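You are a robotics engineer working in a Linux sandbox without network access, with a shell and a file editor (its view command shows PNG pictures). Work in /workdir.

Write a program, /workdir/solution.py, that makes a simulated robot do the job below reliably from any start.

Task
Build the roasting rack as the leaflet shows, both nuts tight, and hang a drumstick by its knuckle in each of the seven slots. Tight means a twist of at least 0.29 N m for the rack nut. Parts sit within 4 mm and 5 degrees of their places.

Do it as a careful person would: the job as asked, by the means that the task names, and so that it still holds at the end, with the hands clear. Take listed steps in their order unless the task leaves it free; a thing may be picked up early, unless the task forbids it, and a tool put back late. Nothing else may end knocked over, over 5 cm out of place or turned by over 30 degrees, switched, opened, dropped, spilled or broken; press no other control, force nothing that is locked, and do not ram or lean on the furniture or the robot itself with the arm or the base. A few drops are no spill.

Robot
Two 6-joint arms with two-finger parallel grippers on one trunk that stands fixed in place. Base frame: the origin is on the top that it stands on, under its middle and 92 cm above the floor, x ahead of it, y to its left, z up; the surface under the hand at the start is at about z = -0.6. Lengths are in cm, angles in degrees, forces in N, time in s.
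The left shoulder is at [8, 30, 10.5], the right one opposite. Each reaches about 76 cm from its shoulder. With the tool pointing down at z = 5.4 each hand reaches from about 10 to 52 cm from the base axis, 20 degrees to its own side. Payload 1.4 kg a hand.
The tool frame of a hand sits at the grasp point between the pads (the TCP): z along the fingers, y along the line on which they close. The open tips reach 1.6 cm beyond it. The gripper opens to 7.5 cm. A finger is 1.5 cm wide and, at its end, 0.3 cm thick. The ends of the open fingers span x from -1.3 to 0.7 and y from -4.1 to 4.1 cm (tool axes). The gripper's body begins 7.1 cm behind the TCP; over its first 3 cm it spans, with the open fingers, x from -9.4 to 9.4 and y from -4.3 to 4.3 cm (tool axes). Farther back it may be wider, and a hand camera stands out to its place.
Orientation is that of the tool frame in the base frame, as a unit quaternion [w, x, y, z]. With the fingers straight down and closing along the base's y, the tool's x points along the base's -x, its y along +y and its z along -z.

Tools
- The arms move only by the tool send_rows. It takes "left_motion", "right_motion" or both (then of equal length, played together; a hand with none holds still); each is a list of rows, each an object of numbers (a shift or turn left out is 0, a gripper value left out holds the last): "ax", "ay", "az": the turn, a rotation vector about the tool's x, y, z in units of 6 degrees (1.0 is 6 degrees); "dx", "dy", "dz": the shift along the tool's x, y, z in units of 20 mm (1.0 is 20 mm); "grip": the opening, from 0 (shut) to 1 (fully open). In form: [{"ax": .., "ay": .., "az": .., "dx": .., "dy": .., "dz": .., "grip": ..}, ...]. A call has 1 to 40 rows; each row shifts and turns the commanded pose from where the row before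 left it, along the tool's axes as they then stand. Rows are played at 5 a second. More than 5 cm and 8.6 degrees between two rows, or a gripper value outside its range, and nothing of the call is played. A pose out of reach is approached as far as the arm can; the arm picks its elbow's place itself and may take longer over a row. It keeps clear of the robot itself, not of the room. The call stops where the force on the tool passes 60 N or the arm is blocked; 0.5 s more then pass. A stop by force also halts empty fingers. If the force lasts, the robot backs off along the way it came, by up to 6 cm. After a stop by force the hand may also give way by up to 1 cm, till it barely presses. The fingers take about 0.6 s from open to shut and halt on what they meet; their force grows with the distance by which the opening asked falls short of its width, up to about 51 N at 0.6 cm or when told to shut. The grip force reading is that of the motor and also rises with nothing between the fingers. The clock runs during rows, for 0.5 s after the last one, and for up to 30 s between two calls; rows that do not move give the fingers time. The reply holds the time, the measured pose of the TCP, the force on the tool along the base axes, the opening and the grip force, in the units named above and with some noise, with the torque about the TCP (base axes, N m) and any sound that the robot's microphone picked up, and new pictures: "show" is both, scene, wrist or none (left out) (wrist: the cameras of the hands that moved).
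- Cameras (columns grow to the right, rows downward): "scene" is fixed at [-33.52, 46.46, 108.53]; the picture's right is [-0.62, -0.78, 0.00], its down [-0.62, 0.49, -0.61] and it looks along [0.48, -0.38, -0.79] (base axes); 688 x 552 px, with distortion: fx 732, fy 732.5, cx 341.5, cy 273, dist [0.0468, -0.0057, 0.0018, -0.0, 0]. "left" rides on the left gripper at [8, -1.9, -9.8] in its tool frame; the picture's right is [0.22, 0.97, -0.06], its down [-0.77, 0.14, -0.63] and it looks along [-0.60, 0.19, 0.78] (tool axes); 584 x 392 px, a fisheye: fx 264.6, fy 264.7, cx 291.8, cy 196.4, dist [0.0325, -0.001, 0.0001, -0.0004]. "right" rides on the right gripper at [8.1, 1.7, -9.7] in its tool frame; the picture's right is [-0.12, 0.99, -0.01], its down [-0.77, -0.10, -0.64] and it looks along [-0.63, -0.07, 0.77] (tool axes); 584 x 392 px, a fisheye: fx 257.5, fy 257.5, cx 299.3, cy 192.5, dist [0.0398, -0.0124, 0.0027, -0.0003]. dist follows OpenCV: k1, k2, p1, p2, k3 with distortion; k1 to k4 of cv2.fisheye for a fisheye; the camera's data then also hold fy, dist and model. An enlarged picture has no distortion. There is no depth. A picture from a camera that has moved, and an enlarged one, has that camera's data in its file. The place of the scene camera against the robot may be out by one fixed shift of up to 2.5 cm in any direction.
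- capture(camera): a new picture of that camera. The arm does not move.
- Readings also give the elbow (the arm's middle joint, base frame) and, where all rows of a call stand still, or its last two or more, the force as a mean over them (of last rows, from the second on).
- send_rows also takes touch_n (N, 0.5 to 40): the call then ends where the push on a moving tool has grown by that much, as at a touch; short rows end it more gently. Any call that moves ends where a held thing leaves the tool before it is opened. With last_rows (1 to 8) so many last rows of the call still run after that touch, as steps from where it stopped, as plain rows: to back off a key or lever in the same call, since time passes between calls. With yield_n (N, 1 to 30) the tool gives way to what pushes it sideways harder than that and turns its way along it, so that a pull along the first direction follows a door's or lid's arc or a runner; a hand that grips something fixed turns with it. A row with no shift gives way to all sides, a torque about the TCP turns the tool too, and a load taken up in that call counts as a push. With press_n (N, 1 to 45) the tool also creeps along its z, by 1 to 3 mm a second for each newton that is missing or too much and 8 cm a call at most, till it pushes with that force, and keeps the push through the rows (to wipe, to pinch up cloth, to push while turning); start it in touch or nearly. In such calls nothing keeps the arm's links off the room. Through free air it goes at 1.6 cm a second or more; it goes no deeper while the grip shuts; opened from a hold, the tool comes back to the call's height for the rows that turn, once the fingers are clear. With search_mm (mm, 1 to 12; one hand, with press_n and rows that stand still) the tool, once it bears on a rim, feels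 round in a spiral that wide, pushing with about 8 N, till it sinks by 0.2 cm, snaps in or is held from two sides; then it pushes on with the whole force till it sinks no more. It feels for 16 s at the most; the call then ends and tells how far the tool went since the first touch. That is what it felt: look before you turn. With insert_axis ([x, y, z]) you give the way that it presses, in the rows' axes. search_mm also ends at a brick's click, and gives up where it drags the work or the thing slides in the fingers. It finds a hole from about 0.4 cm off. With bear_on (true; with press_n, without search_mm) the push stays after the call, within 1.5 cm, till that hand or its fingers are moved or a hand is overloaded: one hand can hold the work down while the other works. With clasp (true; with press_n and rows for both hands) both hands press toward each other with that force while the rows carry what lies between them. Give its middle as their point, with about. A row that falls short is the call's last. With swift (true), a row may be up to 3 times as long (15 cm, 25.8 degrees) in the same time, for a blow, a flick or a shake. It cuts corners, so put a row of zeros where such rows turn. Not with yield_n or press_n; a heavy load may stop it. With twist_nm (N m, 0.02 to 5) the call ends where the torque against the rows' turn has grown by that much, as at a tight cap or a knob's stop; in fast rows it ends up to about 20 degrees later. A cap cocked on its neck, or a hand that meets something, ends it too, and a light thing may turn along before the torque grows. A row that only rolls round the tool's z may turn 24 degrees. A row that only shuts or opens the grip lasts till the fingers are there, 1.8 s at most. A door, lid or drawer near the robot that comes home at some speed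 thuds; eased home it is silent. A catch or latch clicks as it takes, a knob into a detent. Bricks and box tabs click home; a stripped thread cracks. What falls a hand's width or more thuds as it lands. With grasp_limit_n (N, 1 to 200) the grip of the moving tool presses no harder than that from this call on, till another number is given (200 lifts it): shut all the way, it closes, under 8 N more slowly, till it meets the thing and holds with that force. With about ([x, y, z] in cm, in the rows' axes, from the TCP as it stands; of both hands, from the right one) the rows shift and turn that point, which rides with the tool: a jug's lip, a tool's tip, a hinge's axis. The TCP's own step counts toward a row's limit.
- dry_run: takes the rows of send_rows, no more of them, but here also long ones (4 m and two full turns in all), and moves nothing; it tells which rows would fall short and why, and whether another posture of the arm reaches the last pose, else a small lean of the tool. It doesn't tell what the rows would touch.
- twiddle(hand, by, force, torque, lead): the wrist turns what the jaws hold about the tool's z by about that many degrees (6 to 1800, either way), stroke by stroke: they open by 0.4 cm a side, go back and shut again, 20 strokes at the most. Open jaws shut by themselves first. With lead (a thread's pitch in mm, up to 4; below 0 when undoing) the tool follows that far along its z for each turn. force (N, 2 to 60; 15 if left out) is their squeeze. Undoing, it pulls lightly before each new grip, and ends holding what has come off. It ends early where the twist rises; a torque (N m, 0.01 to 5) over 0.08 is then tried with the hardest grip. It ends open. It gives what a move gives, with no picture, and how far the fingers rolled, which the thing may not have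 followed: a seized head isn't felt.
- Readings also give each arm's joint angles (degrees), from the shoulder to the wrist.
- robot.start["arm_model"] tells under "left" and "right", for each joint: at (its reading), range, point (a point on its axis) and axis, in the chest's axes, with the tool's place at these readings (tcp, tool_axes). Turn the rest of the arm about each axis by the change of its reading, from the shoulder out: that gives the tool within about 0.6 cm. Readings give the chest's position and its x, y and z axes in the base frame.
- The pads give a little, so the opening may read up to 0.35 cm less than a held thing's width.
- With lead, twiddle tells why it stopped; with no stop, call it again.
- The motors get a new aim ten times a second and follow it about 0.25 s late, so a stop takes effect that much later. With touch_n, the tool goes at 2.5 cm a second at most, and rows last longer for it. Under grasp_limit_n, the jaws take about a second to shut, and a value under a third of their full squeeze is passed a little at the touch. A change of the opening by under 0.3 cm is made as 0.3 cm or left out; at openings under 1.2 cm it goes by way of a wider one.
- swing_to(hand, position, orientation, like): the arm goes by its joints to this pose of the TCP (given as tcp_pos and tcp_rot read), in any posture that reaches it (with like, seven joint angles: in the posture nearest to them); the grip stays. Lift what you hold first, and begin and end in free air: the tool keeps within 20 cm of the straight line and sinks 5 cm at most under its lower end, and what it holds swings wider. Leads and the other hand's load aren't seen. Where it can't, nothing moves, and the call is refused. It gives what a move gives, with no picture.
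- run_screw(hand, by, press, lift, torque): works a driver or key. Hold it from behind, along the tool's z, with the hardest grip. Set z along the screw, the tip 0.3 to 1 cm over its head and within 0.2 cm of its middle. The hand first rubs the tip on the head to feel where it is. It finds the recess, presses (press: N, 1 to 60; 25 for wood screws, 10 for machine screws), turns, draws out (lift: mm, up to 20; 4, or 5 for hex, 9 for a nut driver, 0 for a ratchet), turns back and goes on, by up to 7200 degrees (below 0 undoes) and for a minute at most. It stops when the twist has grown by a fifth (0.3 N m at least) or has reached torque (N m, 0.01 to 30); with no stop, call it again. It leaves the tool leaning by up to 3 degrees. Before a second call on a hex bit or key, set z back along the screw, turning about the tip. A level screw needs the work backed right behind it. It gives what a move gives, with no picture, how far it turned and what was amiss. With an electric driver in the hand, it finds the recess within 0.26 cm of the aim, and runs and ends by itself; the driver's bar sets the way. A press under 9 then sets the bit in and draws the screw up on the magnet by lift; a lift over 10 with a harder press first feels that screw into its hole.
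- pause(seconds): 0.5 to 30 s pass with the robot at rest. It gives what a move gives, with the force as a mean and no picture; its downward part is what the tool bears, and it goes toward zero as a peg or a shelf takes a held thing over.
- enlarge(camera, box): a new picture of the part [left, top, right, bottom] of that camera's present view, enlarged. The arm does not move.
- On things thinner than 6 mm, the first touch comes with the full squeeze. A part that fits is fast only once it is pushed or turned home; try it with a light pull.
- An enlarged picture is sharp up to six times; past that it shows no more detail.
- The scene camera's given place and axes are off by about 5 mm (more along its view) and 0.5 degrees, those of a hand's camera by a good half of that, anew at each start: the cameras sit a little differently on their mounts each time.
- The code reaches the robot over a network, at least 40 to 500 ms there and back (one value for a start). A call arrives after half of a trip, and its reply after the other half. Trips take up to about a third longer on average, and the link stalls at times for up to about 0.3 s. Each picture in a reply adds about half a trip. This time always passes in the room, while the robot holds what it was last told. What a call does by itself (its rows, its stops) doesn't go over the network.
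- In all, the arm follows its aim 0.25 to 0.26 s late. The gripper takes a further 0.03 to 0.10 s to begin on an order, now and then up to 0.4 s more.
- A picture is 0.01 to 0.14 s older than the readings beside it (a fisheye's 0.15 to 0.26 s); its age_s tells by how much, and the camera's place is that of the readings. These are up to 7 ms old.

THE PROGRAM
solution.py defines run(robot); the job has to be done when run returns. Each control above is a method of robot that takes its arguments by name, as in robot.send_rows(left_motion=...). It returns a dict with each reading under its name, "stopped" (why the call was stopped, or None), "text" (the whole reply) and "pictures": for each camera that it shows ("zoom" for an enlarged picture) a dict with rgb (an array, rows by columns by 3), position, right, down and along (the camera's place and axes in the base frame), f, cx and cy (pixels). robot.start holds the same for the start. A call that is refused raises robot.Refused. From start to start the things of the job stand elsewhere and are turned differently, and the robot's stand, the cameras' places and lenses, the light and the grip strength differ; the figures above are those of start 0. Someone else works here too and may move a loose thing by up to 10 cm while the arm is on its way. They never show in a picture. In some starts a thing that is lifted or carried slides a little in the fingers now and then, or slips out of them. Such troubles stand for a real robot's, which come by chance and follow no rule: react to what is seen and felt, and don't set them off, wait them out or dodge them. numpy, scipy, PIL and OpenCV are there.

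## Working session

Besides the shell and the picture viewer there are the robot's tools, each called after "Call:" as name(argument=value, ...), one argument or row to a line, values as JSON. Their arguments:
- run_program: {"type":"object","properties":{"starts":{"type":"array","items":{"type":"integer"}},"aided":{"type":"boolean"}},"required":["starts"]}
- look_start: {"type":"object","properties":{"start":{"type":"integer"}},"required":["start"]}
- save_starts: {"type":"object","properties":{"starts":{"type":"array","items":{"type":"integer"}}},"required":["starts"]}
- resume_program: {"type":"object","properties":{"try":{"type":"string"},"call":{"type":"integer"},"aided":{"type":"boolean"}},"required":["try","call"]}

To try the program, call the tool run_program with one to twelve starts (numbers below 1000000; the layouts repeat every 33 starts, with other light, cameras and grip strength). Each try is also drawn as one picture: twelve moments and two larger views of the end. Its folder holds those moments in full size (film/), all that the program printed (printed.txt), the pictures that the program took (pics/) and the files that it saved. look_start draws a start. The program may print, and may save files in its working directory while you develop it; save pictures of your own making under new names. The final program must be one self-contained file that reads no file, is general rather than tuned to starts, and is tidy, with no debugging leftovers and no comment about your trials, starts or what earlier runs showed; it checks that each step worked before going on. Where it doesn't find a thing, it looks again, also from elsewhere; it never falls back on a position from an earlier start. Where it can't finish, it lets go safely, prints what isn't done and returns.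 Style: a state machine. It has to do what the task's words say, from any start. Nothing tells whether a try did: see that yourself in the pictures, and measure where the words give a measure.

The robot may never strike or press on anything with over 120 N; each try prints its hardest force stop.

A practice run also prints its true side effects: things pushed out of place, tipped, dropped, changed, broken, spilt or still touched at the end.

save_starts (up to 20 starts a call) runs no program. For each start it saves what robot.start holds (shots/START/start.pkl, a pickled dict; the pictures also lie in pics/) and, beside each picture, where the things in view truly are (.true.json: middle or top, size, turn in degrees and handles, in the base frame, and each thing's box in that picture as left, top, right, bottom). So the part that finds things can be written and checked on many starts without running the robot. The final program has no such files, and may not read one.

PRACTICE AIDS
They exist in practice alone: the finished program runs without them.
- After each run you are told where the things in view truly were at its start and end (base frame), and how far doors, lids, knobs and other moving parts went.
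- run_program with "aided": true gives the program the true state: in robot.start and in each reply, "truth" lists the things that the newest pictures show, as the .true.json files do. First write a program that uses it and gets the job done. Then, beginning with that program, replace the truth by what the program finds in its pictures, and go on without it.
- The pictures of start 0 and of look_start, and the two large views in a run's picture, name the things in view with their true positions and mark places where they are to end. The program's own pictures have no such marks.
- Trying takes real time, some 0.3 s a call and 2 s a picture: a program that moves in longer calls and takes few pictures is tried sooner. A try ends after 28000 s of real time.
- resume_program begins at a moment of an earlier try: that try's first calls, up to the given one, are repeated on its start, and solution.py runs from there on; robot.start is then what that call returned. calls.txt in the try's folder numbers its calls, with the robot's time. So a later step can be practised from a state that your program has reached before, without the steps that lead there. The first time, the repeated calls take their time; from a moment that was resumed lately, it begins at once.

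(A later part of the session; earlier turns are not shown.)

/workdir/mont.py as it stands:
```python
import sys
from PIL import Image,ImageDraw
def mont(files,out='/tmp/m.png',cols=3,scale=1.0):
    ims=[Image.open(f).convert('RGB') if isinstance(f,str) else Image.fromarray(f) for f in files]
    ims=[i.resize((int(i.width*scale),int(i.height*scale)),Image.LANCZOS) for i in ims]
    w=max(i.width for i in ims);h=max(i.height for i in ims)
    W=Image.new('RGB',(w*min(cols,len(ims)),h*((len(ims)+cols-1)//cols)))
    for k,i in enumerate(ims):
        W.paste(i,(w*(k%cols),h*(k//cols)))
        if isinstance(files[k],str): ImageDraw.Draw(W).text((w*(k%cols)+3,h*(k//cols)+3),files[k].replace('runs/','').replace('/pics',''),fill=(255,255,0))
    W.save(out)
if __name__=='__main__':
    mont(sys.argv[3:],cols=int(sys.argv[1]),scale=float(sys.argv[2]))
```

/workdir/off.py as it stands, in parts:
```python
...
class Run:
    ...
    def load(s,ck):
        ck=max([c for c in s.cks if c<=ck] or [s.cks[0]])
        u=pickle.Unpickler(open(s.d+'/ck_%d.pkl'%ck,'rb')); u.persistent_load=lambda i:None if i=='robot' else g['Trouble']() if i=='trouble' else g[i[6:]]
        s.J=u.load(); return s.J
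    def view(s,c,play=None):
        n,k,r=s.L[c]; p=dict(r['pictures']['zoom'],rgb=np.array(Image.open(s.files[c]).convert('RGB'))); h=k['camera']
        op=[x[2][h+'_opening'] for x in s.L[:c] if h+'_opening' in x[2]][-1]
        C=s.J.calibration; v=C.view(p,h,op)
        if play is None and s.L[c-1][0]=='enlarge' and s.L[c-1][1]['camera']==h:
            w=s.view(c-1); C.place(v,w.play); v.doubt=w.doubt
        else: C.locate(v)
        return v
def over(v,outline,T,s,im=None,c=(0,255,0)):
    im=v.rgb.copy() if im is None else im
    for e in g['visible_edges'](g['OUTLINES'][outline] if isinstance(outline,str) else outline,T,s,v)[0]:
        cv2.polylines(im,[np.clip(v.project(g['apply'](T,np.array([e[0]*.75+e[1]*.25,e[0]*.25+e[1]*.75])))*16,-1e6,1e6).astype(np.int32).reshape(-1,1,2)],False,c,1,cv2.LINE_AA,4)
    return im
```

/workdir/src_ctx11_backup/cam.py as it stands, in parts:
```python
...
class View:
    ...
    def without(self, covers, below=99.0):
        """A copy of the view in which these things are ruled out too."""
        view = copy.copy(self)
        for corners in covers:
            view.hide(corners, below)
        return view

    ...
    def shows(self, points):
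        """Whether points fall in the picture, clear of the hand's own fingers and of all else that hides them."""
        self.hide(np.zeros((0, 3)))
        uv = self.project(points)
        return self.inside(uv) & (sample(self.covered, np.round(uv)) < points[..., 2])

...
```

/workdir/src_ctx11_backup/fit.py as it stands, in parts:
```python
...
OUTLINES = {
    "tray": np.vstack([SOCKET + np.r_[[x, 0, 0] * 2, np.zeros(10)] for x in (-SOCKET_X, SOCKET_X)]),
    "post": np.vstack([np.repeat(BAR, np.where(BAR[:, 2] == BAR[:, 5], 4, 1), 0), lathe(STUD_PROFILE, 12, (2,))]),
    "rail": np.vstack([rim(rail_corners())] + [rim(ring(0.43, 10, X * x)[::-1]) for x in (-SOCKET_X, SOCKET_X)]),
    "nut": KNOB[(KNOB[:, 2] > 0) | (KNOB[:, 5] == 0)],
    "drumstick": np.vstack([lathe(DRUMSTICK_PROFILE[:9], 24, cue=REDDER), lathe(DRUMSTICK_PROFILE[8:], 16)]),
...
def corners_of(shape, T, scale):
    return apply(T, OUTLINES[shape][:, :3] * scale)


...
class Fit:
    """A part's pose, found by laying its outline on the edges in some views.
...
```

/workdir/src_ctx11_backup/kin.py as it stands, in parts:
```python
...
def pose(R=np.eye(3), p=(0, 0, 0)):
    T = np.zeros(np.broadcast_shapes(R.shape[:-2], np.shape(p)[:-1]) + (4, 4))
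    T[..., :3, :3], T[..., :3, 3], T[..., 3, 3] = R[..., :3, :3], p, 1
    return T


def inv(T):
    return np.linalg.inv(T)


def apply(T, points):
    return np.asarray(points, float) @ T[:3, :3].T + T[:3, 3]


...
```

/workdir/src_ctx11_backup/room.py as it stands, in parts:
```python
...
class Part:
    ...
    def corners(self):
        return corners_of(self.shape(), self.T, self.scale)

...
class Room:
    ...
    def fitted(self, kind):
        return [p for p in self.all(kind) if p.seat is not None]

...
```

View /workdir/runs/038_start139/film.png

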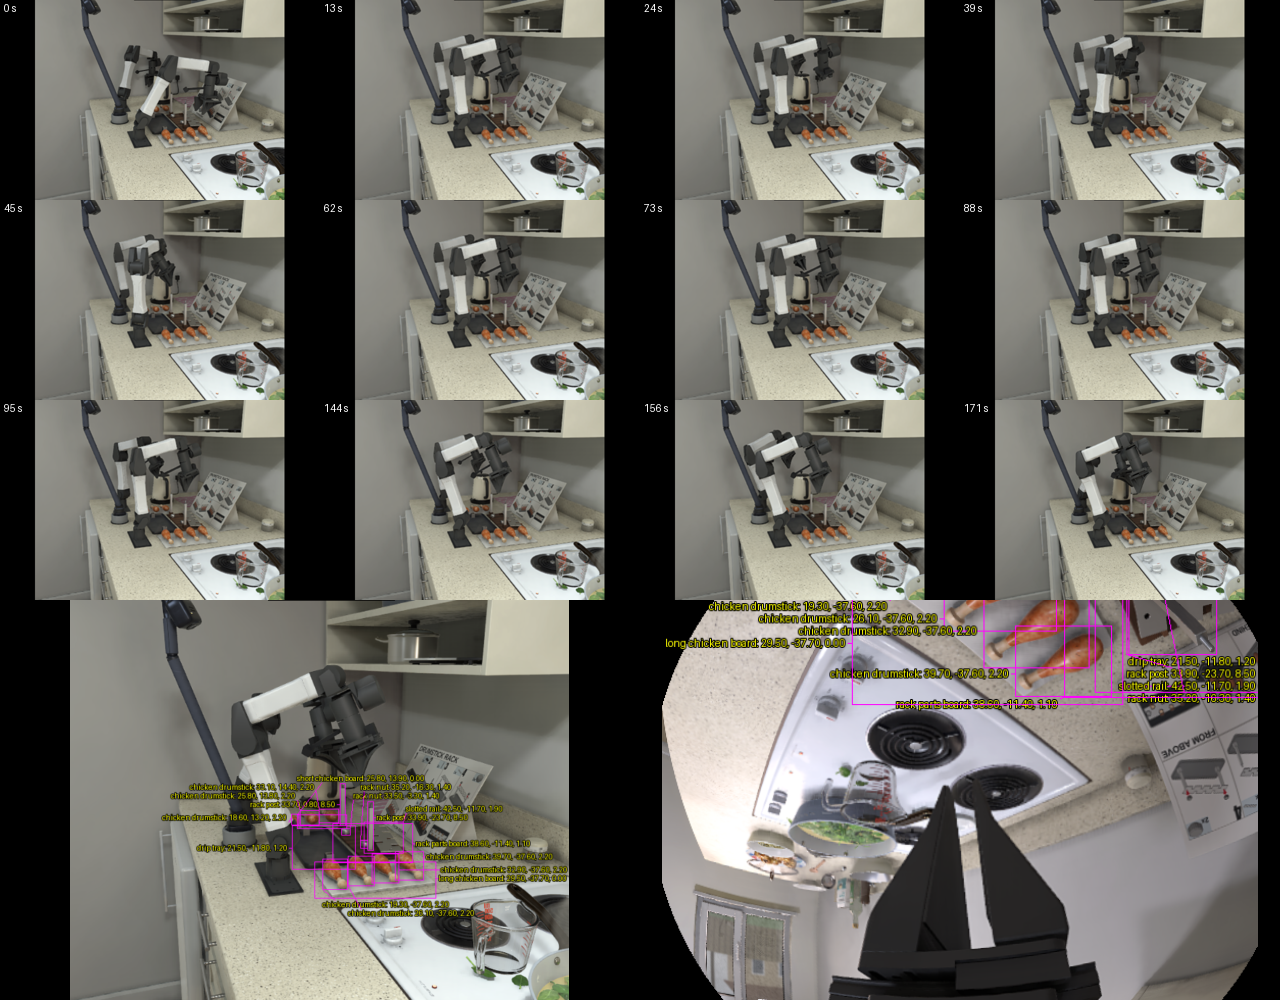

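```bash
cd /workdir && cat src/room.py
```

```text
# ----------------------------------------------------------------- the room
BOARD, UNKNOWN_HEIGHT, ELBOW_ROOM, WRISTS_APART, CUPBOARD_FRONT, CUPBOARD_HEIGHT = 0.8, 23, 13, 19.5, 34, 49
SPACE = np.array([(-30, -95, 0), (80, 75, 60)])
TIP_ALLOWANCE = np.repeat([1.3, 0.9, 0.5], [4, 4, 6])
# Rounded boxes that cover each part: centre, half sizes, rounding.
SOLIDS = {
    "tray": [solid for side in (-1, 1) for solid in (
        ((0, side * (TRAY_HALF[1] - 0.3), TRAY_RIM / 2), (TRAY_HALF[0] - 0.3, 0, TRAY_RIM / 2 - 0.3), 0.3),
        ((side * (TRAY_HALF[0] - 0.3), 0, TRAY_RIM / 2), (0, TRAY_HALF[1] - 0.3, TRAY_RIM / 2 - 0.3), 0.3),
        ((side * SOCKET_X, 0, SOCKET_TOP / 2), (0.75, 0.75, SOCKET_TOP / 2 - 0.3), 0.3))],
    "post": [((0, 0, 7.4), (0, 0, 6.9), 0.7)],
    "rail": [((0, 0, -RAIL_THICKNESS / 2), (*RAIL_HALF - 0.15, 0), 0.15)],
    "nut": [((0, 0, 0.85), (0.4, 0.4, 0), 0.85)],
    "drumstick": [((0, 0, 0.4), (0, 0, 0), 1.1), ((0, 0, -2.5), (0, 0, 1.5), 0.7), ((0, 0, -7.2), (0, 0, 1.3), 1.95)],
}
TWIST_NEEDED, TWIST_AIM = 0.29, 0.4


class Part:
    """A piece of the kit or a drumstick. Its homes are the poses it was taken from, its seat its place in the rack, if any."""

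    def __init__(self, kind, T, scale):
        self.kind, self.T, self.scale, self.homes = kind, T, scale, []
        self.seat, self.failures, self.unseen, self.shifts, self.turns, self.twists = None, 0, 0, 0, 0, []
        self.balls = scale * np.array([
            (*p, r) for c, half, r in SOLIDS[kind]
            for p in c + np.transpose(combinations(*[np.linspace(-h, h, 1 + math.ceil(h)) for h in half]))])

    def tight(self):
        """Whether a nut has taken enough twist; the more strokes have slipped on it, the less reserve is asked."""
        return max(self.twists, default=0) > np.interp(len(self.twists), (1, 7), (TWIST_AIM, TWIST_NEEDED))

    def at(self, *point):
        """The frame at a point of the part, given in nominal sizes."""
        return self.T @ pose(p=np.array(point) * self.scale)

    def points(self):
        return apply(self.T, self.balls[:, :3])

    def upright(self):
        return self.T[2, 2] > 0.7

    def shape(self):
        """The name of the outline that shows where the part rests."""
        if self.kind == "post" and self.upright():
            return "standing post"
        return "knuckle" if self.kind == "drumstick" and self.seat else self.kind

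    def corners(self):
        return corners_of(self.shape(), self.T, self.scale)

    def solids(self):
        return [(self.at(*c), np.array(half) * self.scale, r * self.scale) for c, half, r in SOLIDS[self.kind]]


def distance(solid, points):
    T, half, rounding = solid
    d = abs((points - T[:3, 3]) @ T[:3, :3]) - half
    return norm(np.maximum(d, 0)) + np.minimum(d.max(-1), 0) - rounding


class Room:
    """What the arms have to keep clear of, and ways between it."""

    def __init__(self, arms):
        self.arms, self.parts, self.missing, self.random = arms, [], [], np.random.default_rng(0)
        self.tall, self.worked, self.field = 0, np.array([foot(hand) - X * x for hand in SIDE for x in (0, 30)]), None

    def all(self, kind):
        return [p for p in self.parts if p.kind == kind]

    def loose(self, kind):
        return [p for p in self.all(kind) if p.seat is None]

    def fitted(self, kind):
        return [p for p in self.all(kind) if p.seat is not None]

    def whim(self, part, shape=None):
        """Chance terms for the merits of plans, so that a part with which things went wrong is tried in other ways."""
        return self.random.normal(0, 0.12 * min(part.failures, 4), shape)

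    def chart(self, views):
        heights = ndimage.maximum_filter(relief(views, grid(*SPACE, 0.4, 0)), 9)
        self.tall = sample(np.float32(heights + 2 * (heights > 0)), (grid(*SPACE, 1.0, 0) - SPACE[0])[..., :2] / 0.4)

    def fence(self):
        """Map the distance to tall things, to the robot's mast and feet, and to the unknown beyond the parts' area."""
        self.worked = np.vstack([self.worked] + [p.points() for p in self.parts])
        floor, sides = grid(*SPACE, 1.0, 0), spatial.ConvexHull(self.worked[:, :2]).equations
        beyond, x, y = (floor[..., :2] @ sides[:, :2].T + sides[:, 2]).max(-1), floor[..., 0], floor[..., 1]
        mast, feet = np.hypot(x + 3, y), np.hypot(x - foot("left")[0], abs(y) - foot("left")[1])
        wall = max(self.worked[:, 1].max() + ELBOW_ROOM - 2, self.worked[4:, 1].max() + ELBOW_ROOM + 5)
        heights = np.max([self.tall * (beyond > 1), UNKNOWN_HEIGHT * (beyond > ELBOW_ROOM), 99 * (mast < 6.3), 8 * (mast < 8),
                          15 * (feet < 6), 99 * (y > wall)], 0)
        z = np.arange(SPACE[1, 2])
        free = (z >= heights[..., None]) & ((z < CUPBOARD_HEIGHT) | (x < CUPBOARD_FRONT)[..., None])
        self.field = np.float32(ndimage.distance_transform_edt(free).swapaxes(0, 1))

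    def choose_rests(self):
        """Turn each arm's resting pose outward, as far as there is room."""
        for arm in self.arms:
            rests = arm.rest + np.outer(range(0, 36, 5), SIDE[arm.hand] * np.eye(6)[0])
            arm.rest = rests[np.cumprod(self.to_surroundings(*arm.balls(rests[1:], FULL_OPENING)).min(1) > 1).sum()]

    def to_surroundings(self, centres, radii):
        return ndimage.map_coordinates(self.field, np.moveaxis(centres - SPACE[0], -1, 0), order=1, mode="nearest") - radii

    def to_parts(self, centres, radii, skip):
        """The gap, up to 5 cm, between each of these balls and the parts."""
        gaps = np.full(centres.shape[:-1], 5.0)
        for solid in [s for p in self.parts if p not in skip for s in p.solids()]:
            reach = abs(solid[0][:3, :3]) @ solid[1] + solid[2] + 5 + radii[:, None]
            near = np.nonzero((abs(centres - solid[0][:3, 3]) < reach).all(-1))
            gaps[near] = np.minimum(gaps[near], distance(solid, centres[near]) - radii[near[-1]])
        return gaps

    def overlap(self, part, T, skip):
        return -self.to_parts(apply(T, part.balls[:, :3]), part.balls[:, 3], [part, *skip]).min()

    def vacant(self, part, poses, skip=()):
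        """Those of these poses in which there is room for a part."""
        centres, radii = np.array([apply(T, part.balls[:, :3]) for T in poses]), part.balls[:, 3]
        return poses[np.minimum(self.to_parts(centres, radii, [part, *skip]), self.to_surroundings(centres, radii)).min(1) > 0.7]

    def gaps(self, arm, q, span=None, skip=(), beside=None):
        """Gaps by row of joint angles, kind of obstacle and ball of the arm.

        The other arm is at rest, or at all the angles given beside. A missing post or rack may stand anywhere.
        A sideways tilt, which would lever a dangling drumstick out of the fingers, counts as an obstacle."""
        def from_upper(shoulder):
            offsets = (centres - shoulder[:, None, :3, 3]) @ shoulder[:, :3, :3]
            return norm(offsets - np.clip(offsets, 0, UPPER * Z)) - radii - 5.6

        other, frames, (centres, radii) = arm.other, chain(arm.hand, q), arm.balls(q, span)
        beside = other.rest[None] if beside is None else beside
        (others, sizes), spare = other.balls(beside, FULL_OPENING), 3.5 if norm(beside - other.rest).max() <= 1 else 1
        apart = spatial.distance.cdist(centres.reshape(-1, 3), others.reshape(-1, 3)) - np.tile(sizes, len(others))
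        apart = np.minimum(apart.min(1).reshape(len(q), -1) - radii - spare, from_upper(chain(other.hand, beside[:1])[1]))
        wrists = spatial.distance.cdist(frames[4][:, :3, 3], chain(other.hand, beside)[4][:, :3, 3]).min(1, keepdims=True)
        wrist_out = ((frames[5] - frames[0])[:, :3, 3] * frames[0][:, :3, 0]).sum(1)
        floor = POST_LENGTH + 2 if any(p.kind in ("post", "tray") for p in self.missing) else BOARD
        itself = np.where(np.arange(len(radii)) < N_HAND_BALLS, from_upper(frames[1]), wrist_out[:, None] - 2)
        level = 7 - 20 * abs(frames[6][:, 2, 1:2]) * (span is None and arm.dangling)
        gaps = np.stack(np.broadcast_arrays(self.to_parts(centres, radii, [arm.load, *skip]), self.to_surroundings(centres, radii),
                                            centres[..., 2] - floor - radii, level, apart, wrists - WRISTS_APART, itself), 1)
        berths = [berth * (norm(centres[:, :N_HAND_BALLS] - place).mean(1) < 7) for place, berth in arm.refusals]
        gaps[:, -3:] -= np.max([np.zeros(len(q)), *berths], 0)[:, None, None]
        return gaps

    def note_refusal(self, arm):
        """The robot let the arm come no nearer to itself than this, so like poses of the hand get a wider berth."""
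        known, arm.refusals = arm.refusals, []
        gap = self.gaps(arm, arm.q[None], beside=arm.other.aim[None])[0, -3:].min()
        arm.refusals = [*known, (arm.balls(arm.q)[0][:N_HAND_BALLS], np.clip(gap + 1, 0, 4))]

    def clearance(self, arm, q):
        return self.gaps(arm, q).min((1, 2))

    def comfort(self, arm, stages, span, skip, beside=None, give=0):
        """From 0 (barely) to 1 (easily), or below 0: how well the arm can take each choice of pose in all its stages.

        In a stage with give, the joints may fall short by so many degrees."""
        angles = [arm.angles(poses) for poses in stages]
        comfort = np.minimum((slack(np.array(angles)).T + give).min(1) / 12, 1)
        for q in angles:
            live = comfort > 0
            if live.any():
                gaps = self.gaps(arm, q[live], span, skip, beside).min(1)
                gaps[:, :len(TIP_ALLOWANCE)] += TIP_ALLOWANCE
                comfort[live] = np.minimum(comfort[live], gaps.min(1) / 1.5)
        return comfort

    def roomy(self, arm, poses):
        """Joint angles for those of these poses that lie in free air, and their indices."""
        q = arm.angles(poses)
        k = np.nonzero(slack(q) > 2)[0]
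        k = k[self.clearance(arm, q[k]) > 2.5] if len(k) else k
        return q[k], k

    def route(self, arm, goal):
        """Joint angles that lead to the goal through free air; near its ends the way may be as tight as they are."""
        ends, beside = np.array([arm.aim, goal]), arm.other.aim[None]
        room, trees = self.gaps(arm, ends, beside=beside).min(2), ([ends[:1]], [ends[1:]])

        def allowed(q, margin):
            needed = (room - 0.3 + 0.05 * margin * effort(q[:, None], ends)[..., None]).min(1)
            return (self.gaps(arm, q, beside=beside).min(2) > np.minimum(needed, margin)).all(1)

        def free(a, b, margin):
            q = np.linspace(a, b, 3 + int(effort(a, b)))
            return allowed(q[::5], margin).all() and allowed(q, margin).all()

        def shortened(way, margin):
            k = next(k for k in range(len(way) - 1, 0, -1) if k == 1 or free(way[0], way[k], margin))
            return [way[k]] + (shortened(way[k:], margin) if k < len(way) - 1 else [])

        if free(*ends, 2):
            return [goal]
        for margin, spread in zip(*combinations((2, 1, 1, 0.6, 0.6), (6, 12, 25, 45))):
            aside = self.random.normal(0, spread, (600, 6)) * (1, 1, 1, 0.5, 0.5, 1) * (self.random.random((600, 6)) < 0.6)
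            aside[:, 3] -= aside[:, 1] + aside[:, 2]
            twigs = [self.random.choice([way[-1] for way in tree], 200) for tree in trees]
            vias = np.clip(self.random.permutation(np.vstack([np.linspace(*ends, 200), *twigs])) + aside, LOW + 1, HIGH - 1)
            if arm.dangling:
                x, y = arm.tool(vias)[:, 2, :2].T
                vias[:, 5] = np.clip(vias[:, 5] - np.degrees(np.arctan(y / x)) * (abs(y) > 0.2), LOW[5] + 1, HIGH[5] - 1)
            vias = vias[allowed(vias, margin + 0.3)][:80]
            for via in vias[np.argsort(effort(vias[:, None], ends).sum(1))]:
                ways = []
                for tree in trees:
                    way = min(tree, key=lambda w: effort(w[-1], via))
                    if free(way[-1], via, margin):
                        ways.append(np.vstack([way, via]))
                        tree.append(ways[-1])
                if len(ways) == 2:
                    return shortened(np.vstack([ways[0], ways[1][-2::-1]]), margin)
        raise Trouble("there is no free way")

    def viewpoints(self, arm, target, side, reach):
        """Joint angles from which the camera sees the target from about that side and distance, with their faults."""
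        n = 1200
        sides = unit(unit(side) + self.random.normal(0, 0.25, (n, 3)))
        eyes = target + sides * reach * self.random.uniform(0.85, 1.4, (n, 1))
        rays = unit(np.c_[self.random.uniform(-0.3, 0.3, n), self.random.uniform(-0.75, -0.45, n), np.ones(n)])
        aimed = turn(unit(np.cross(sides, rays)), np.degrees(np.arccos(-(rays * sides).sum(1))))
        cameras = pose(turn(sides, self.random.uniform(0, 360, n)) @ aimed, eyes)
        q, k = self.roomy(arm, cameras @ inv(arm.calibration.camera(arm.hand)))
        faults = norm(eyes[k] - target - unit(side) * reach) + 0.03 * norm(q - arm.aim) + 10 * bool(arm.load)
        return [(fault, arm, angles) for fault, angles in zip(faults, q)]
```

```bash
cd /workdir && cat src/plan.py
```

```text
# ------------------------------------------------------------------- grasps
TIP, PAD_MIDDLE, PAD_HALF = 1.6, -0.15, 0.85
WIDTHS = {"post": POST_WIDTH, "rail": SLOT_PITCH - 2 * SLOT_HALF, "nut": 2 * NUT_RADIUS, "knuckle": 2 * KNUCKLE_RADIUS, "drumstick": 3.9}
SPANS, BRACING_SPAN, HANGING_SPAN = {"post": 4.0, "rail": 5.25, "nut": 4.6, "knuckle": 4.2, "drumstick": 5.5}, 1.1, 3.6
HANGING_PLACE, HANGING_WAY, HANGING_LAG = 1.85, ((3.3, 1.4), (2.1, 1.2), (0, 0.7), (0, 4)), 15

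HOPELESS = -5
Plan = collections.namedtuple("Plan", "merit arm part grasp goal")
Turning = collections.namedtuple("Turning", "merit grasp high low brace")


def best(choices):
    return max(choices, key=lambda choice: choice.merit)


def share_out(table, urgency=1):
    """One plan from each row and column of a table, such that their merits add up best."""
    merits = np.multiply([[plan.merit for plan in row] for row in table], urgency)
    return [table[i][j] for i, j in zip(*optimize.linear_sum_assignment(merits, maximize=True))]


def leaning(yaw, lean, spot, depth):
    """Tool poses that lean from straight down, the camera's side sinking, with the spot so deep between the tips."""
    R = turn(Z, yaw) @ turn(Y, -np.asarray(lean, float)) @ DOWN
    return pose(R, spot - R[..., 0] * PAD_MIDDLE - R[..., 2] * (TIP - np.asarray(depth)[..., None]))


def lean_of(up):
    """The lean at which this direction of the tool points upward."""
    return math.degrees(math.atan2(-up[0], -up[2]))


def plumb(yaw, up):
    """A tool pose with this yaw in which this direction of the tool points upward."""
    tool = leaning(yaw, lean_of(up), np.zeros(3), 0.0)
    return pose(turn(unit(np.cross(tool[:3, 1], Z)), math.degrees(math.asin(up[1])))) @ tool


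def tip_depth(height, lean):
    """How deep a spot at this height over a floor can lie between tips that lean so far."""
    return (height - PAD_HALF * abs(np.sin(np.radians(lean)))) / np.cos(np.radians(lean))


def nut_grasps(yaw, lean, scale):
    return leaning(yaw, lean, Z * 1.15 * scale, tip_depth(1.15 * scale - 0.2, lean))


def lowest_tip(tools, span):
    x, y = combinations((PAD_MIDDLE - PAD_HALF, PAD_MIDDLE + PAD_HALF), (-span / 2, span / 2))
    return (tools[..., 2, :2] @ (x, y)).min(-1) + tools[..., 2, 2:] @ (TIP, 1)


def underside(part, T):
    return (T[..., 2, :3] @ part.balls[:, :3].T - part.balls[:, 3]).min(-1) + T[..., 2, 3]


def footing(part, T):
    """The point of the floor under the middle of a part that rests at T."""
    return np.r_[apply(T, part.balls[:, :3].mean(0))[:2], underside(part, T)]


def spun(part, R, places, step=30):
    """Poses in which a part, tilted like R and turned any way round, rests with its middle on one of these places."""
    poses = pose(turn(Z, range(0, 360, step)) @ R) @ pose(p=-part.balls[:, :3].mean(0))
    return np.concatenate([shifted(poses, place - np.outer(underside(part, poses), Z)) for place in places])


def stopovers(room, part, tray):
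    """Free poses in which a part can be set down to be taken anew; a nut that has tipped gets nearer to upright."""
    if part.kind == "rail":
        yaw, x, along = combinations([*range(45, 136, 15), *range(-135, -44, 15)], (-5, 0, 5), (-4.5, -2, 0, 2, 4.5))
        stops = tray.at(0, 0, TRAY_RIM + RAIL_THICKNESS) @ pose(turn(Z, yaw), np.outer(x, X)) @ pose(p=np.outer(along, X))
        holders = inv(stops)[:, :2] @ np.transpose([post.homes[0][:, 3] for post in room.fitted("post")])
        return room.vacant(part, stops[(abs(holders) > RAIL_HALF[:, None] * part.scale + 2).any(1).all(1)], [tray])
    homes = [p.homes[0] for p in room.all(part.kind) if p.homes]
    if part.kind == "drumstick" and part.homes:
        return room.vacant(part, np.concatenate([spun(part, T[:3, :3], [footing(part, T)], 180) for T in homes]))
    places = [footing(part, T) for T in [part.T, *homes]]
    if part.kind == "drumstick":
        return room.vacant(part, spun(part, part.T[:3, :3], [*places, *ring(5, 4, places[0])], 45))
    R = turn(Y, 90 * (part.T[2, 2] < -0.5)) if part.kind == "nut" else part.T[:3, :3]
    return room.vacant(part, spun(part, R, [*places, tray.at(0, 0, TRAY_FLOOR)[:3, 3]]))


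def across(drumstick, along, side, lean, roll):
    """Tool poses that close across a lying drumstick, so far along it."""
    T, depth = drumstick.T, tip_depth(0.95 * drumstick.scale - abs(roll) / 70, lean)
    spots = apply(T, np.outer(along, drumstick.scale * Z))
    return pose(turn(T[:3, 2], roll), spots) @ leaning(heading(np.outer(side, T[:3, 2])), lean, np.zeros(3), depth)


def grasps(part):
    """Tool poses, in the frame of a resting part, by which it can be carried, and what speaks against each."""
    T, s, floor = part.T, part.scale, underside(part, part.T)
    if part.kind == "post":
        yaw, lean, height = combinations(range(0, 360, 90), (-110, -90, *range(-50, 61, 10), 90, 110), (4, 7.5, 10.5, 12.3))
        picks = T @ leaning(yaw, lean, np.outer(height, Z * s), 1.4)
        against = abs(lean - 10) / 300 + np.clip((abs(lean) - 40) / 25, 0, 0.7) + 99 * ((abs(lean) <= 60) & (height < 10))
    elif part.kind == "drumstick":
        side, lean, roll = combinations((1, -1), range(-70, 71, 10), range(-40, 41, 8))
        picks, against = across(part, -7.0, side, lean, roll), abs(lean) / 200 + abs(roll) / 100
    elif part.kind == "nut":
        yaw, lean = combinations(range(0, 360, 30), range(-180, 180, 10))
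        picks = T @ leaning(yaw, lean, Z * 1.15 * s, 0.9)
        against = abs(picks[:, 2, 1]) + abs(picks[:, 2, 0]) / 4
    else:
        yaw, lean, tab = combinations((90, -90), range(0, 51, 10), (-1, 0, 1))
        spots = np.c_[tab * SLOT_PITCH / 2, np.where(tab, 2.35, -2.35), np.full(len(tab), -RAIL_THICKNESS / 2)]
        picks, raised = T @ leaning(yaw, lean, spots * s, tip_depth(1.1 * s, lean)), T[2, 3] > 1.5
        floor, against = floor * (not raised), 0.1 * abs(tab) + (abs(lean - 25) / 200 if raised else lean / 5)
    return inv(T) @ shifted(picks, np.outer(np.maximum(floor + 0.08 - lowest_tip(picks, WIDTHS[part.kind]), 0), Z)), against


def before(part, picks, share=1.0):
    """Where the hand stands just before it closes in, or this share of the way there."""
    return shifted(picks, share * (-6 * picks[..., :3, 2] if part.kind == "post" else 4.5 * Z))


def way_out(room, point, gap=9):
    """The level shift that takes a point from under the rail to so far from its middle line."""
    for rail in room.fitted("rail"):
        x, y, _ = apply(inv(rail.T), point)
        return rail.T[:3, 1] * (1, 1, 0) * np.sign(y) * (gap - abs(y)) * (abs(x) < 15 and abs(y) < 9)
    return np.zeros(3)


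def raising(room, part, by):
    """The hand's first shifts with a part that it holds by that place, before it lifts it straight up.

    A knuckle raises its drumstick about the thick end or, close to an arm's foot or to the rack, draws it along."""
    T, radius, shares = part.T, (8.4 + KNUCKLE_MIDDLE) * part.scale, np.linspace(0, 1, 12)
    if by != "knuckle":
        out = way_out(room, part.at(0, 0, -7)[:3, 3], 13) * (by == "drumstick")
        return np.outer(np.minimum(6 * shares, 2), Z) + np.outer(shares ** 2, out) if out.any() else np.zeros((1, 3))
    arc, top = np.linspace(math.asin(np.clip(T[2, 2], 0, 0.93)), math.asin(0.93), 12), T[:3, 3] + radius * (Z - T[:3, 2])
    roomy = min(norm(T[:2, 3] - foot(hand)[:2]) for hand in SIDE) > 15 and not way_out(room, top).any()
    rises = radius * (np.outer(np.cos(arc) - np.cos(arc[0]), unit(T[:3, 2] * (1, 1, 0)) * roomy) + np.outer(np.sin(arc) - np.sin(arc[0]), Z))
    return rises + np.outer(shares, way_out(room, T[:3, 3] + rises[-1]))


def merit_of(comfort):
    """A grasp with little room counts as much worse, and one with none as hopeless."""
    return comfort - 3 * np.maximum(0.25 - comfort, 0) - 9 * (comfort <= 0)


def pick_comfort(room, arm, part, picks, by):
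    """How well the arm can close in on a part with each of these tool poses, shut its fingers and lift it."""
    rises = raising(room, part, by)
    then = [*rises[5::3], rises[-1] + 4 * Z] * (len(rises) > 1)
    stages = [before(part, picks, share) for share in (0, 1, 0.33, 0.67)] + [shifted(picks, shift) for shift in then]
    comfort = room.comfort(arm, stages, SPANS[by] * part.scale, [part], give=np.repeat((0, 35), (4, len(then))))
    tips = np.vstack([finger_balls(span * part.scale)[:8] for span in np.linspace(WIDTHS[by], SPANS[by], 3)])
    closing = room.to_parts(tips[:, :3] @ picks[:, :3, :3].swapaxes(1, 2) + picks[:, None, :3, 3], tips[:, 3], [part])
    return np.minimum(comfort, 0.4 + 1.5 * closing.min(1))


def plan_carry(room, arm, part, goals, rise, worth=0.0):
    """The grasp and the goal that suit best for setting a part down from so far above."""
    if arm.load:
        holds, against, comfort = inv(arm.hold)[None], np.zeros(1), np.ones(1)
    else:
        holds, against = grasps(part)
        holds, against = holds[against < 9], against[against < 9]
        comfort = pick_comfort(room, arm, part, part.T @ holds, part.kind)
    comfort = np.repeat(comfort[:, None], len(goals), 1)
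    live = np.nonzero(comfort > 0)
    ends = goals[live[1]] @ holds[live[0]]
    comfort[live] = np.minimum(comfort[live], room.comfort(arm, [ends, shifted(ends, rise * Z)], WIDTHS[part.kind] + 1, [part]))
    merit = merit_of(comfort) + worth - (against + room.whim(part, len(holds)))[:, None]
    k, goal = np.unravel_index(merit.argmax(), merit.shape)
    return Plan(merit.max(), arm, part, holds[k], goals[goal])


def stroke(room, arm, seat, grasp, skip):
    """The widest range of turns about a nut's axis, highest first, that the arm can make with this grasp."""
    yaws, run, longest = np.arange(0, -720, -10), [], []
    poses = seat @ pose(turn(Z, yaws[:36])) @ grasp
    comfort = room.comfort(arm, [shifted(poses, Z * rise) for rise in (0.3, 1.0)], SPANS["nut"], skip)
    for yaw, free in zip(yaws, np.tile(comfort > 0.08, 2)):
        run = run + [yaw] if free else []
        longest = max(longest, run, key=len)
    return (longest[0], longest[-1]) if longest else (0, 0)


def bracing(room, helper, rail, x, beside):
    """A pose, in the rail's frame, in which a hand bears on the rail away from the nut at x and from the arm beside it."""
    along, yaw, lean = combinations(-np.sign(x) * SLOT_PITCH * np.array([0.25, 0.75, 1.25]), range(0, 360, 30), range(-20, 61, 10))
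    braces = leaning(yaw, lean, np.outer(along, X * rail.scale), tip_depth(0, lean))
    comfort = room.comfort(helper, [shifted(rail.T @ braces, Z * rise) for rise in (0.5, 3)], BRACING_SPAN, [], beside)
    merit = merit_of(np.minimum(comfort, 0.6)) + abs(along) / 40 - abs(lean - 10) / 200
    return braces[merit.argmax()] if merit.max() > -0.2 else None


def turning(room, arm, rail, x, lean):
    """How an arm can turn a nut at this end of the rail with this lean, if possible while the other hand braces the rack."""
    seat, grasp, ways = rail.at(x, 0, 0), nut_grasps(0, lean, rail.scale), []
    top, bottom = stroke(room, arm, seat, grasp, [nut for nut in room.all("nut") if nut.seat == x])
    for high, low in {(top, bottom), (top, max(top - 110, bottom)), (min(bottom + 110, top), bottom)}:
        poses = seat @ pose(turn(Z, np.linspace(high, low, 6)), 0.5 * Z) @ grasp
        brace = bracing(room, arm.other, rail, x, arm.angles(poses)) if high - low > 20 else None
        merit = merit_of(min((high - low - 20) / 140, 0.5)) + min(high - low, 170) / 250 - abs(lean - 15) / 100
        ways.append(Turning(merit + 0.5 * (brace is not None), grasp, high, low, brace))
    return best(ways)


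def plan_nut(room, arm, nut, ways):
    """How an arm would take a nut; the goal is the way in which it would turn it."""
    def plan(way):
        if arm.load or nut.seat:
            return Plan(way.merit + room.whim(nut), arm, nut, None, way)
        turns = pose(turn(Z, np.arange(0, 360, 15))) @ way.grasp
        comfort = pick_comfort(room, arm, nut, nut.T @ turns, "nut") if nut.T[2, 2] > 0.5 else np.full(len(turns), 10 * nut.T[2, 2] - 10)
        comfort += 0.1 * np.maximum(np.minimum(np.roll(comfort, 2), np.roll(comfort, -2)), 0)
        return Plan(way.merit + merit_of(min(comfort.max(), 0.6)) + room.whim(nut), arm, nut, turns[comfort.argmax()], way)

    return best(map(plan, ways))


def knuckle_spot(rail, slot, out, up):
    """Where a knuckle's middle is, so far out of its slot and above the rail."""
    return rail.at(slot[0], slot[1] * (HANGING_PLACE + out), KNUCKLE_MIDDLE + up)[:3, 3]


def hanging_ways(room, arm, rail, slot, skip=()):
    """Yaws and leans with which the hand can bring a knuckle into a slot, and the merit of each."""
    yaw, lean = combinations(np.arange(0, 360, 15), range(-20, 46, 5))
    poses = [leaning(yaw + heading(rail.T[:3, 1]), lean, knuckle_spot(rail, slot, *step), 0.8) for step in HANGING_WAY]
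    merit = merit_of(np.minimum(room.comfort(arm, poses, 3.4, skip), 0.6)) - 0.2 * abs(np.sin(np.radians(yaw)))
    return yaw + heading(rail.T[:3, 1]), lean, merit - abs(lean - 12) / 200 + np.minimum(lean, 0) / 80


def knuckle_picks(room, arm, part):
    """Tool poses that take a loose drumstick, the leans at which it will then hang straight, and the merit of each."""
    if part.upright():
        yaw, lean, side, roll = combinations(range(0, 360, 30), range(-10, 41, 10), [0], [0])
        picks = leaning(yaw, lean, part.at(0, 0, KNUCKLE_MIDDLE)[:3, 3], 0.9)
    else:
        side, lean, roll = combinations((1, -1), range(-60, 61, 10), range(-24, 25, 8))
        picks = across(part, KNUCKLE_MIDDLE, side, lean, roll)
    comfort = pick_comfort(room, arm, part, picks, "knuckle")
    merit = merit_of(np.minimum(comfort, 0.6)) - abs(lean) / 200 - np.maximum(abs(lean - 5) - 35, 0) / 40 - abs(roll) / 25
    return picks, lean + side * HANGING_LAG, merit + room.whim(part, len(merit))


def plan_drumstick(room, part, slots, ways):
    """For each slot, the best plan to hang this drumstick there; the hanging ways are given by arm and slot."""
    def plan(arm, slot):
        (poses, straight, here), (_, leans, there) = picks[arm], ways[arm, slot]
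        merit = here + (there - abs(straight[:, None] - leans) / 80).max(1)
        return Plan(merit.max(), arm, part, inv(part.T) @ poses[merit.argmax()], slot)

    picks = {arm: knuckle_picks(room, arm, part) for arm in room.arms}
    return [best(plan(arm, slot) for arm in room.arms) for slot in slots]
```

```bash
cd /workdir && for s in 136 127 125; do echo == $s; grep -n "TROUBLE\|SOUND" runs/038_start$s/out.txt | cut -c1-200; done; grep -c SOUND runs/038_start*/out.txt; cat lg.sh; for s in 134 136 109 113 120 125 127 131 115; do echo == $s; grep "seen drum" runs/038_start$s/out.txt | tail -7 | sed -E 's/.*seen drumstick//' | tr '\n' ' ' | sed -E 's/\([^)]*\)//g; s/  +/ /g'; echo; done
```

```text
== 136
179:[426] TROUBLE fit_nut the nut is not where it was
570:[1277] TROUBLE reseat_drumstick the fingers have missed the knuckle
== 127
203:[462] TROUBLE fit_nut the nut is not where it was
== 125
86:[132] TROUBLE lay_rail stopped in row 6 (right hand): the held thing left the tool; the commanded pose is now the measured one
runs/038_start109/out.txt:0
runs/038_start113/out.txt:0
runs/038_start115/out.txt:0
runs/038_start120/out.txt:0
runs/038_start125/out.txt:0
runs/038_start127/out.txt:0
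runs/038_start131/out.txt:0
runs/038_start134/out.txt:0
runs/038_start136/out.txt:0
runs/038_start139/out.txt:0
#!/bin/bash
# lg.sh run from to [pattern to drop]
awk -v a=$2 -v b=$3 '{n=substr($1,2)+0; if(n>=a&&n<=b)print}' /workdir/runs/$1/out.txt | grep -v -E "${4:-cand|STATE choose| time }" | sed -e 's/  */ /g' -e 's/\[ /[/g' -e 's/ \]/]/g' -e 's/ sag .*//' | cut -c1-170
== 134
 [-3.01 -1.87 0.04] [ 2.82 -1.64 0.09] [-5.81 1.81 -0.09] [-0.03 2.01 -0.1 ] [ 8.72 -1.7 0.04] [ 5.82 1.89 -0.07] [-8.72 -1.99 0.01] 
== 136
 [ 2.92 -2.09 0.02] [-2.9 -1.78 0. ] [-8.71 -2.05 0.03] [ 5.85 1.71 -0.09] [-5.79 1.97 -0.06] [ 8.74 -1.94 -0.02] [ 0.02 2.21 -0.12] 
== 109
 [ 8.68 -1.71 -0.08] [ 2.88 -1.92 -0.05] [-5.79 1.86 -0.11] [ 5.79 1.85 -0.17] [-2.87 -1.54 -0.03] [-8.72 -1.76 -0.02] [-0.03 1.93 -0.15] 
== 113
 [-0.02 1.9 -0.03] [ 8.68 -1.73 0.1 ] [-5.82 2.02 -0.04] [-2.91 -1.7 0.11] [-8.7 -1.66 0.01] [ 2.88 -1.93 0.12] [ 5.81 1.84 -0.03] 
== 120
 [ 5.78 1.88 -0.08] [-0.05 1.98 -0.06] [ 8.69 -1.92 -0.07] [ 2.86 -1.82 -0.02] [-5.85 1.75 -0.06] [-8.71 -1.7 -0.02] [-2.95 -1.92 0.02] 
== 125
 [-8.73 -1.99 0.05] [-0.03 1.75 -0.1 ] [-2.95 -2.14 0.06] [-6.03 1.84 -0.02] [ 2.85 -2.05 0.08] [ 8.67 -2.01 0.07] [ 5.8 1.87 -0.11] 
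== 127
 [-5.82 2.05 -0.09] [-8.69 -2.04 -0.05] [ 2.92 -1.99 -0. ] [ 5.81 1.79 -0.15] [-2.92 -1.99 -0.03] [ 8.72 -1.98 -0.02] [ 0. 1.68 -0.08] 
== 131
 [-5.83 1.72 -0.07] [-0.1 2. -0.04] [-8.85 -1.71 0.08] [ 8.64 -1.74 0.08] [ 2.86 -1.74 0.08] [-2.92 -1.67 0.01] [ 5.78 1.84 -0.03] 
== 115
 [ 8.66 -1.67 0.09] [-5.83 1.84 -0.02] [ 0.01 1.73 -0.03] [ 2.86 -1.94 0.13] [-8.73 -1.72 0.03] [5.79 1.8 0.01] [-2.91 -2. 0.08] 
```

```bash
cd /workdir && ls runs/038_start109/film; grep -n "hung\|held\|seen drum" runs/038_start109/out.txt | cut -c1-170; cat pc.py; python -c "
import pickle
L=pickle.load(open('runs/038_start109/log.pkl','rb'))
print([(i,n) for i,(n,k,r) in enumerate(L)][-24:])"
```

```text
00_0s.png
01_39s.png
02_80s.png
03_173s.png
04_250s.png
05_353s.png
06_550s.png
07_756s.png
08_982s.png
09_1150s.png
10_1346s.png
11_1573s.png
284:[747] held 2.08 1.15 tip 0.31 [-0.21  0.02  0.66] at [-0.04 -1.73  1.11]
286:[752] hung (-8.7, -1) [ 0.1  -1.82  0.2 ]
304:[784] held 2.08 1.10 tip 0.23 [ 0.12 -0.03  0.5 ] at [-0.11 -1.8   0.95]
306:[789] hung (-2.9, -1) [-0.06 -1.57  0.01]
328:[829] held 2.04 1.09 tip 0.50 [0.04 0.01 0.64] at [-0.11 -1.75  1.2 ]
330:[834] hung (2.9, -1) [ 0.03 -1.6   0.01]
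346:[864] held 2.04 0.90 tip 0.50 [ 0.12 -0.03  0.62] at [-0.07 -1.64  1.03]
348:[869] hung (8.7, -1) [ 0.03 -1.86  0.  ]
364:[900] held 2.08 0.68 tip 0.24 [-0.16 -0.06  0.83] at [-0.01  1.9   0.54]
366:[905] hung (5.8, 1) [0.03 1.8  0.  ]
382:[933] held 2.08 0.96 tip 0.37 [ 0.03 -0.    0.74] at [-0.06  1.85  0.97]
384:[938] hung (0.0, 1) [-0.02  2.   -0.  ]
400:[972] held 2.08 0.80 tip 0.23 [0.09 0.01 0.88] at [-0.14  1.9   0.67]
402:[977] hung (-5.8, 1) [0.   1.8  0.07]
412:[989] seen drumstick (8.7, -1) [ 8.68 -1.71 -0.08]
414:[989] seen drumstick (2.9, -1) [ 2.88 -1.92 -0.05]
416:[989] seen drumstick (-5.8, 1) [-5.79  1.86 -0.11]
418:[989] seen drumstick (5.8, 1) [ 5.79  1.85 -0.17]
420:[989] seen drumstick (-2.9, -1) [-2.87 -1.54 -0.03]
422:[989] seen drumstick (-8.7, -1) [-8.72 -1.76 -0.02]
424:[989] seen drumstick (0.0, 1) [-0.03  1.93 -0.15]
# pc.py run cols scale call... : montage of the pictures of these calls
import sys,pickle,glob,os
from mont import mont
d='runs/'+sys.argv[1]; L=pickle.load(open(d+'/log.pkl','rb'))
fs=sorted(glob.glob(d+'/pics/*_zoom.png'),key=lambda f:int(os.path.basename(f).split('_')[0]))
calls=[i for i,(n,k,r) in enumerate(L) if i and 'zoom' in r['pictures']]
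fs=fs[len(fs)-len(calls):] if len(fs)>len(calls) else fs
m=dict(zip(calls,fs))
mont([m[min(calls,key=lambda c:abs(c-int(a)))] for a in sys.argv[4:]],cols=int(sys.argv[2]),scale=float(sys.argv[3]))
[(967, 'send_rows'), (968, 'send_rows'), (969, 'send_rows'), (970, 'send_rows'), (971, 'enlarge'), (972, 'enlarge'), (973, 'send_rows'), (974, 'send_rows'), (975, 'send_rows'), (976, 'enlarge'), (977, 'enlarge'), (978, 'send_rows'), (979, 'enlarge'), (980, 'enlarge'), (981, 'send_rows'), (982, 'enlarge'), (983, 'enlarge'), (984, 'send_rows'), (985, 'enlarge'), (986, 'enlarge'), (987, 'send_rows'), (988, 'enlarge'), (989, 'enlarge'), (990, 'send_rows')]
```

View /workdir/runs/038_start109/film.png

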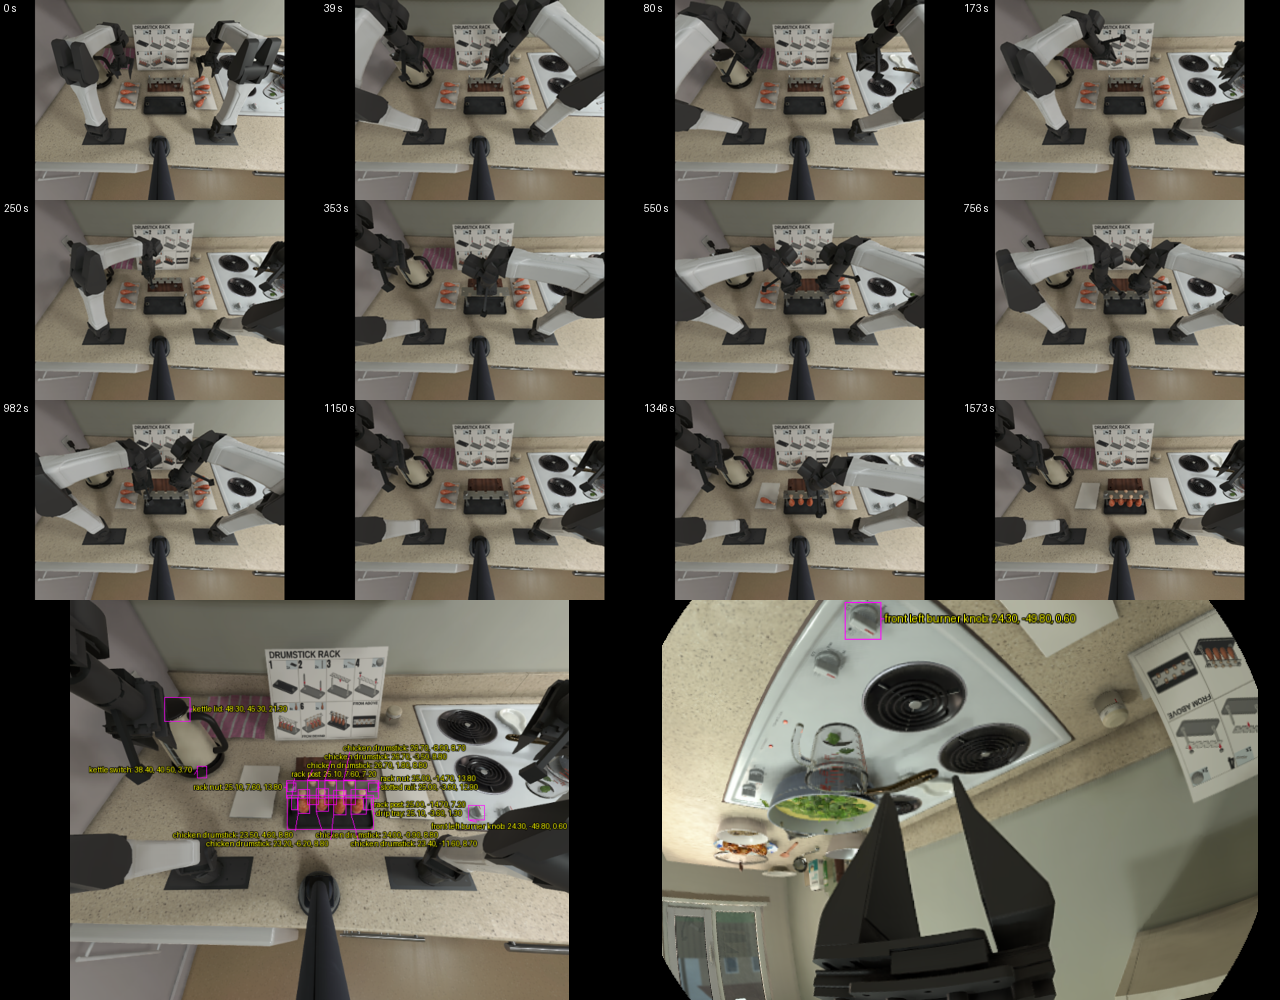

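```bash
cd /workdir && cat > /tmp/t.py <<'E'
import sys; sys.path.insert(0,'/workdir')
from off import *
R=Run('038_start109'); J=R.load(10**6); s=J.scale
part=[p for p in J.room.fitted('drumstick') if abs(p.seat[0]+2.9)<.1][0]
ims=[]
for c in [c for c in R.calls if c>789]:
    if R.L[c-1][0]=='enlarge': continue
    v=R.view(c); w=v.without([J.rail.corners()],J.rail.T[2,3]-.1)
    pts=corners_of('drumstick',part.T,s)
    if w.shows(pts).mean()<.6: continue
    f=Fit(OUTLINES['drumstick'],[w],part.T,s,pose(J.rail.T,part.T[:3,3]),(.05,.05,.03,5,.3,0))
    e=apply(inv(J.rail.T),v.eye)
    print(c,e,'tilt',np.degrees((inv(J.rail.T)@f.T)[:2,2]),'%.2f'%f.support)
    ims.append(over(w,'drumstick',f.T,s))
mont(ims[-8:],cols=4,scale=.7)
E
python /tmp/t.py
```

```text
812 [28.77 10.64  8.06] tilt [-0.3  -5.59] 0.73
815 [24.64 10.89  7.29] tilt [-0.33 -5.59] 0.70
819 [  2.99 -15.02  11.19] tilt [-0.11 -3.77] 0.73
822 [  4.03 -16.48   6.28] tilt [-0.11 -4.04] 0.75
828 [  3.75 -14.65   6.27] tilt [-0.08 -3.94] 0.77
833 [  3.6  -14.43  10.71] tilt [-0.04 -3.82] 0.78
853 [  8.53 -14.93  11.6 ] tilt [-0.11 -3.65] 0.67
856 [  8.07 -12.7   11.77] tilt [-0.11 -3.62] 0.66
863 [  8.13 -10.44  11.75] tilt [-0.15 -3.74] 0.79
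868 [  8.14 -10.33  16.12] tilt [-0.13 -2.97] 0.83
899 [ 5.57 -7.7  11.37] tilt [-0.09 -3.16] 0.89
904 [ 5.49 -7.48 15.74] tilt [-0.06 -3.24] 0.90
920 [-2.22 -6.68 12.88] tilt [-0.08 -3.8 ] 1.00
923 [-2.22 -8.75  7.32] tilt [-0.02 -3.75] 0.88
932 [ -2.36 -10.81   7.3 ] tilt [-0.06 -3.24] 0.82
937 [ -2.35 -10.67  11.94] tilt [-0.03 -3.03] 0.85
942 [-32.19   3.34  -0.48] tilt [-0.13 -3.76] 0.20
963 [-4.1  -9.47  5.23] tilt [ 0.05 -3.21] 0.67
971 [ -4.   -11.66   4.82] tilt [-0.02 -3.06] 0.71
976 [ -3.81 -11.33   9.38] tilt [-0.08 -2.97] 0.69
979 [ -8.76 -10.35  19.42] tilt [-0.06 -2.64] 0.86
985 [  7.56 -11.68  19.42] tilt [-0.14 -2.49] 0.81
```

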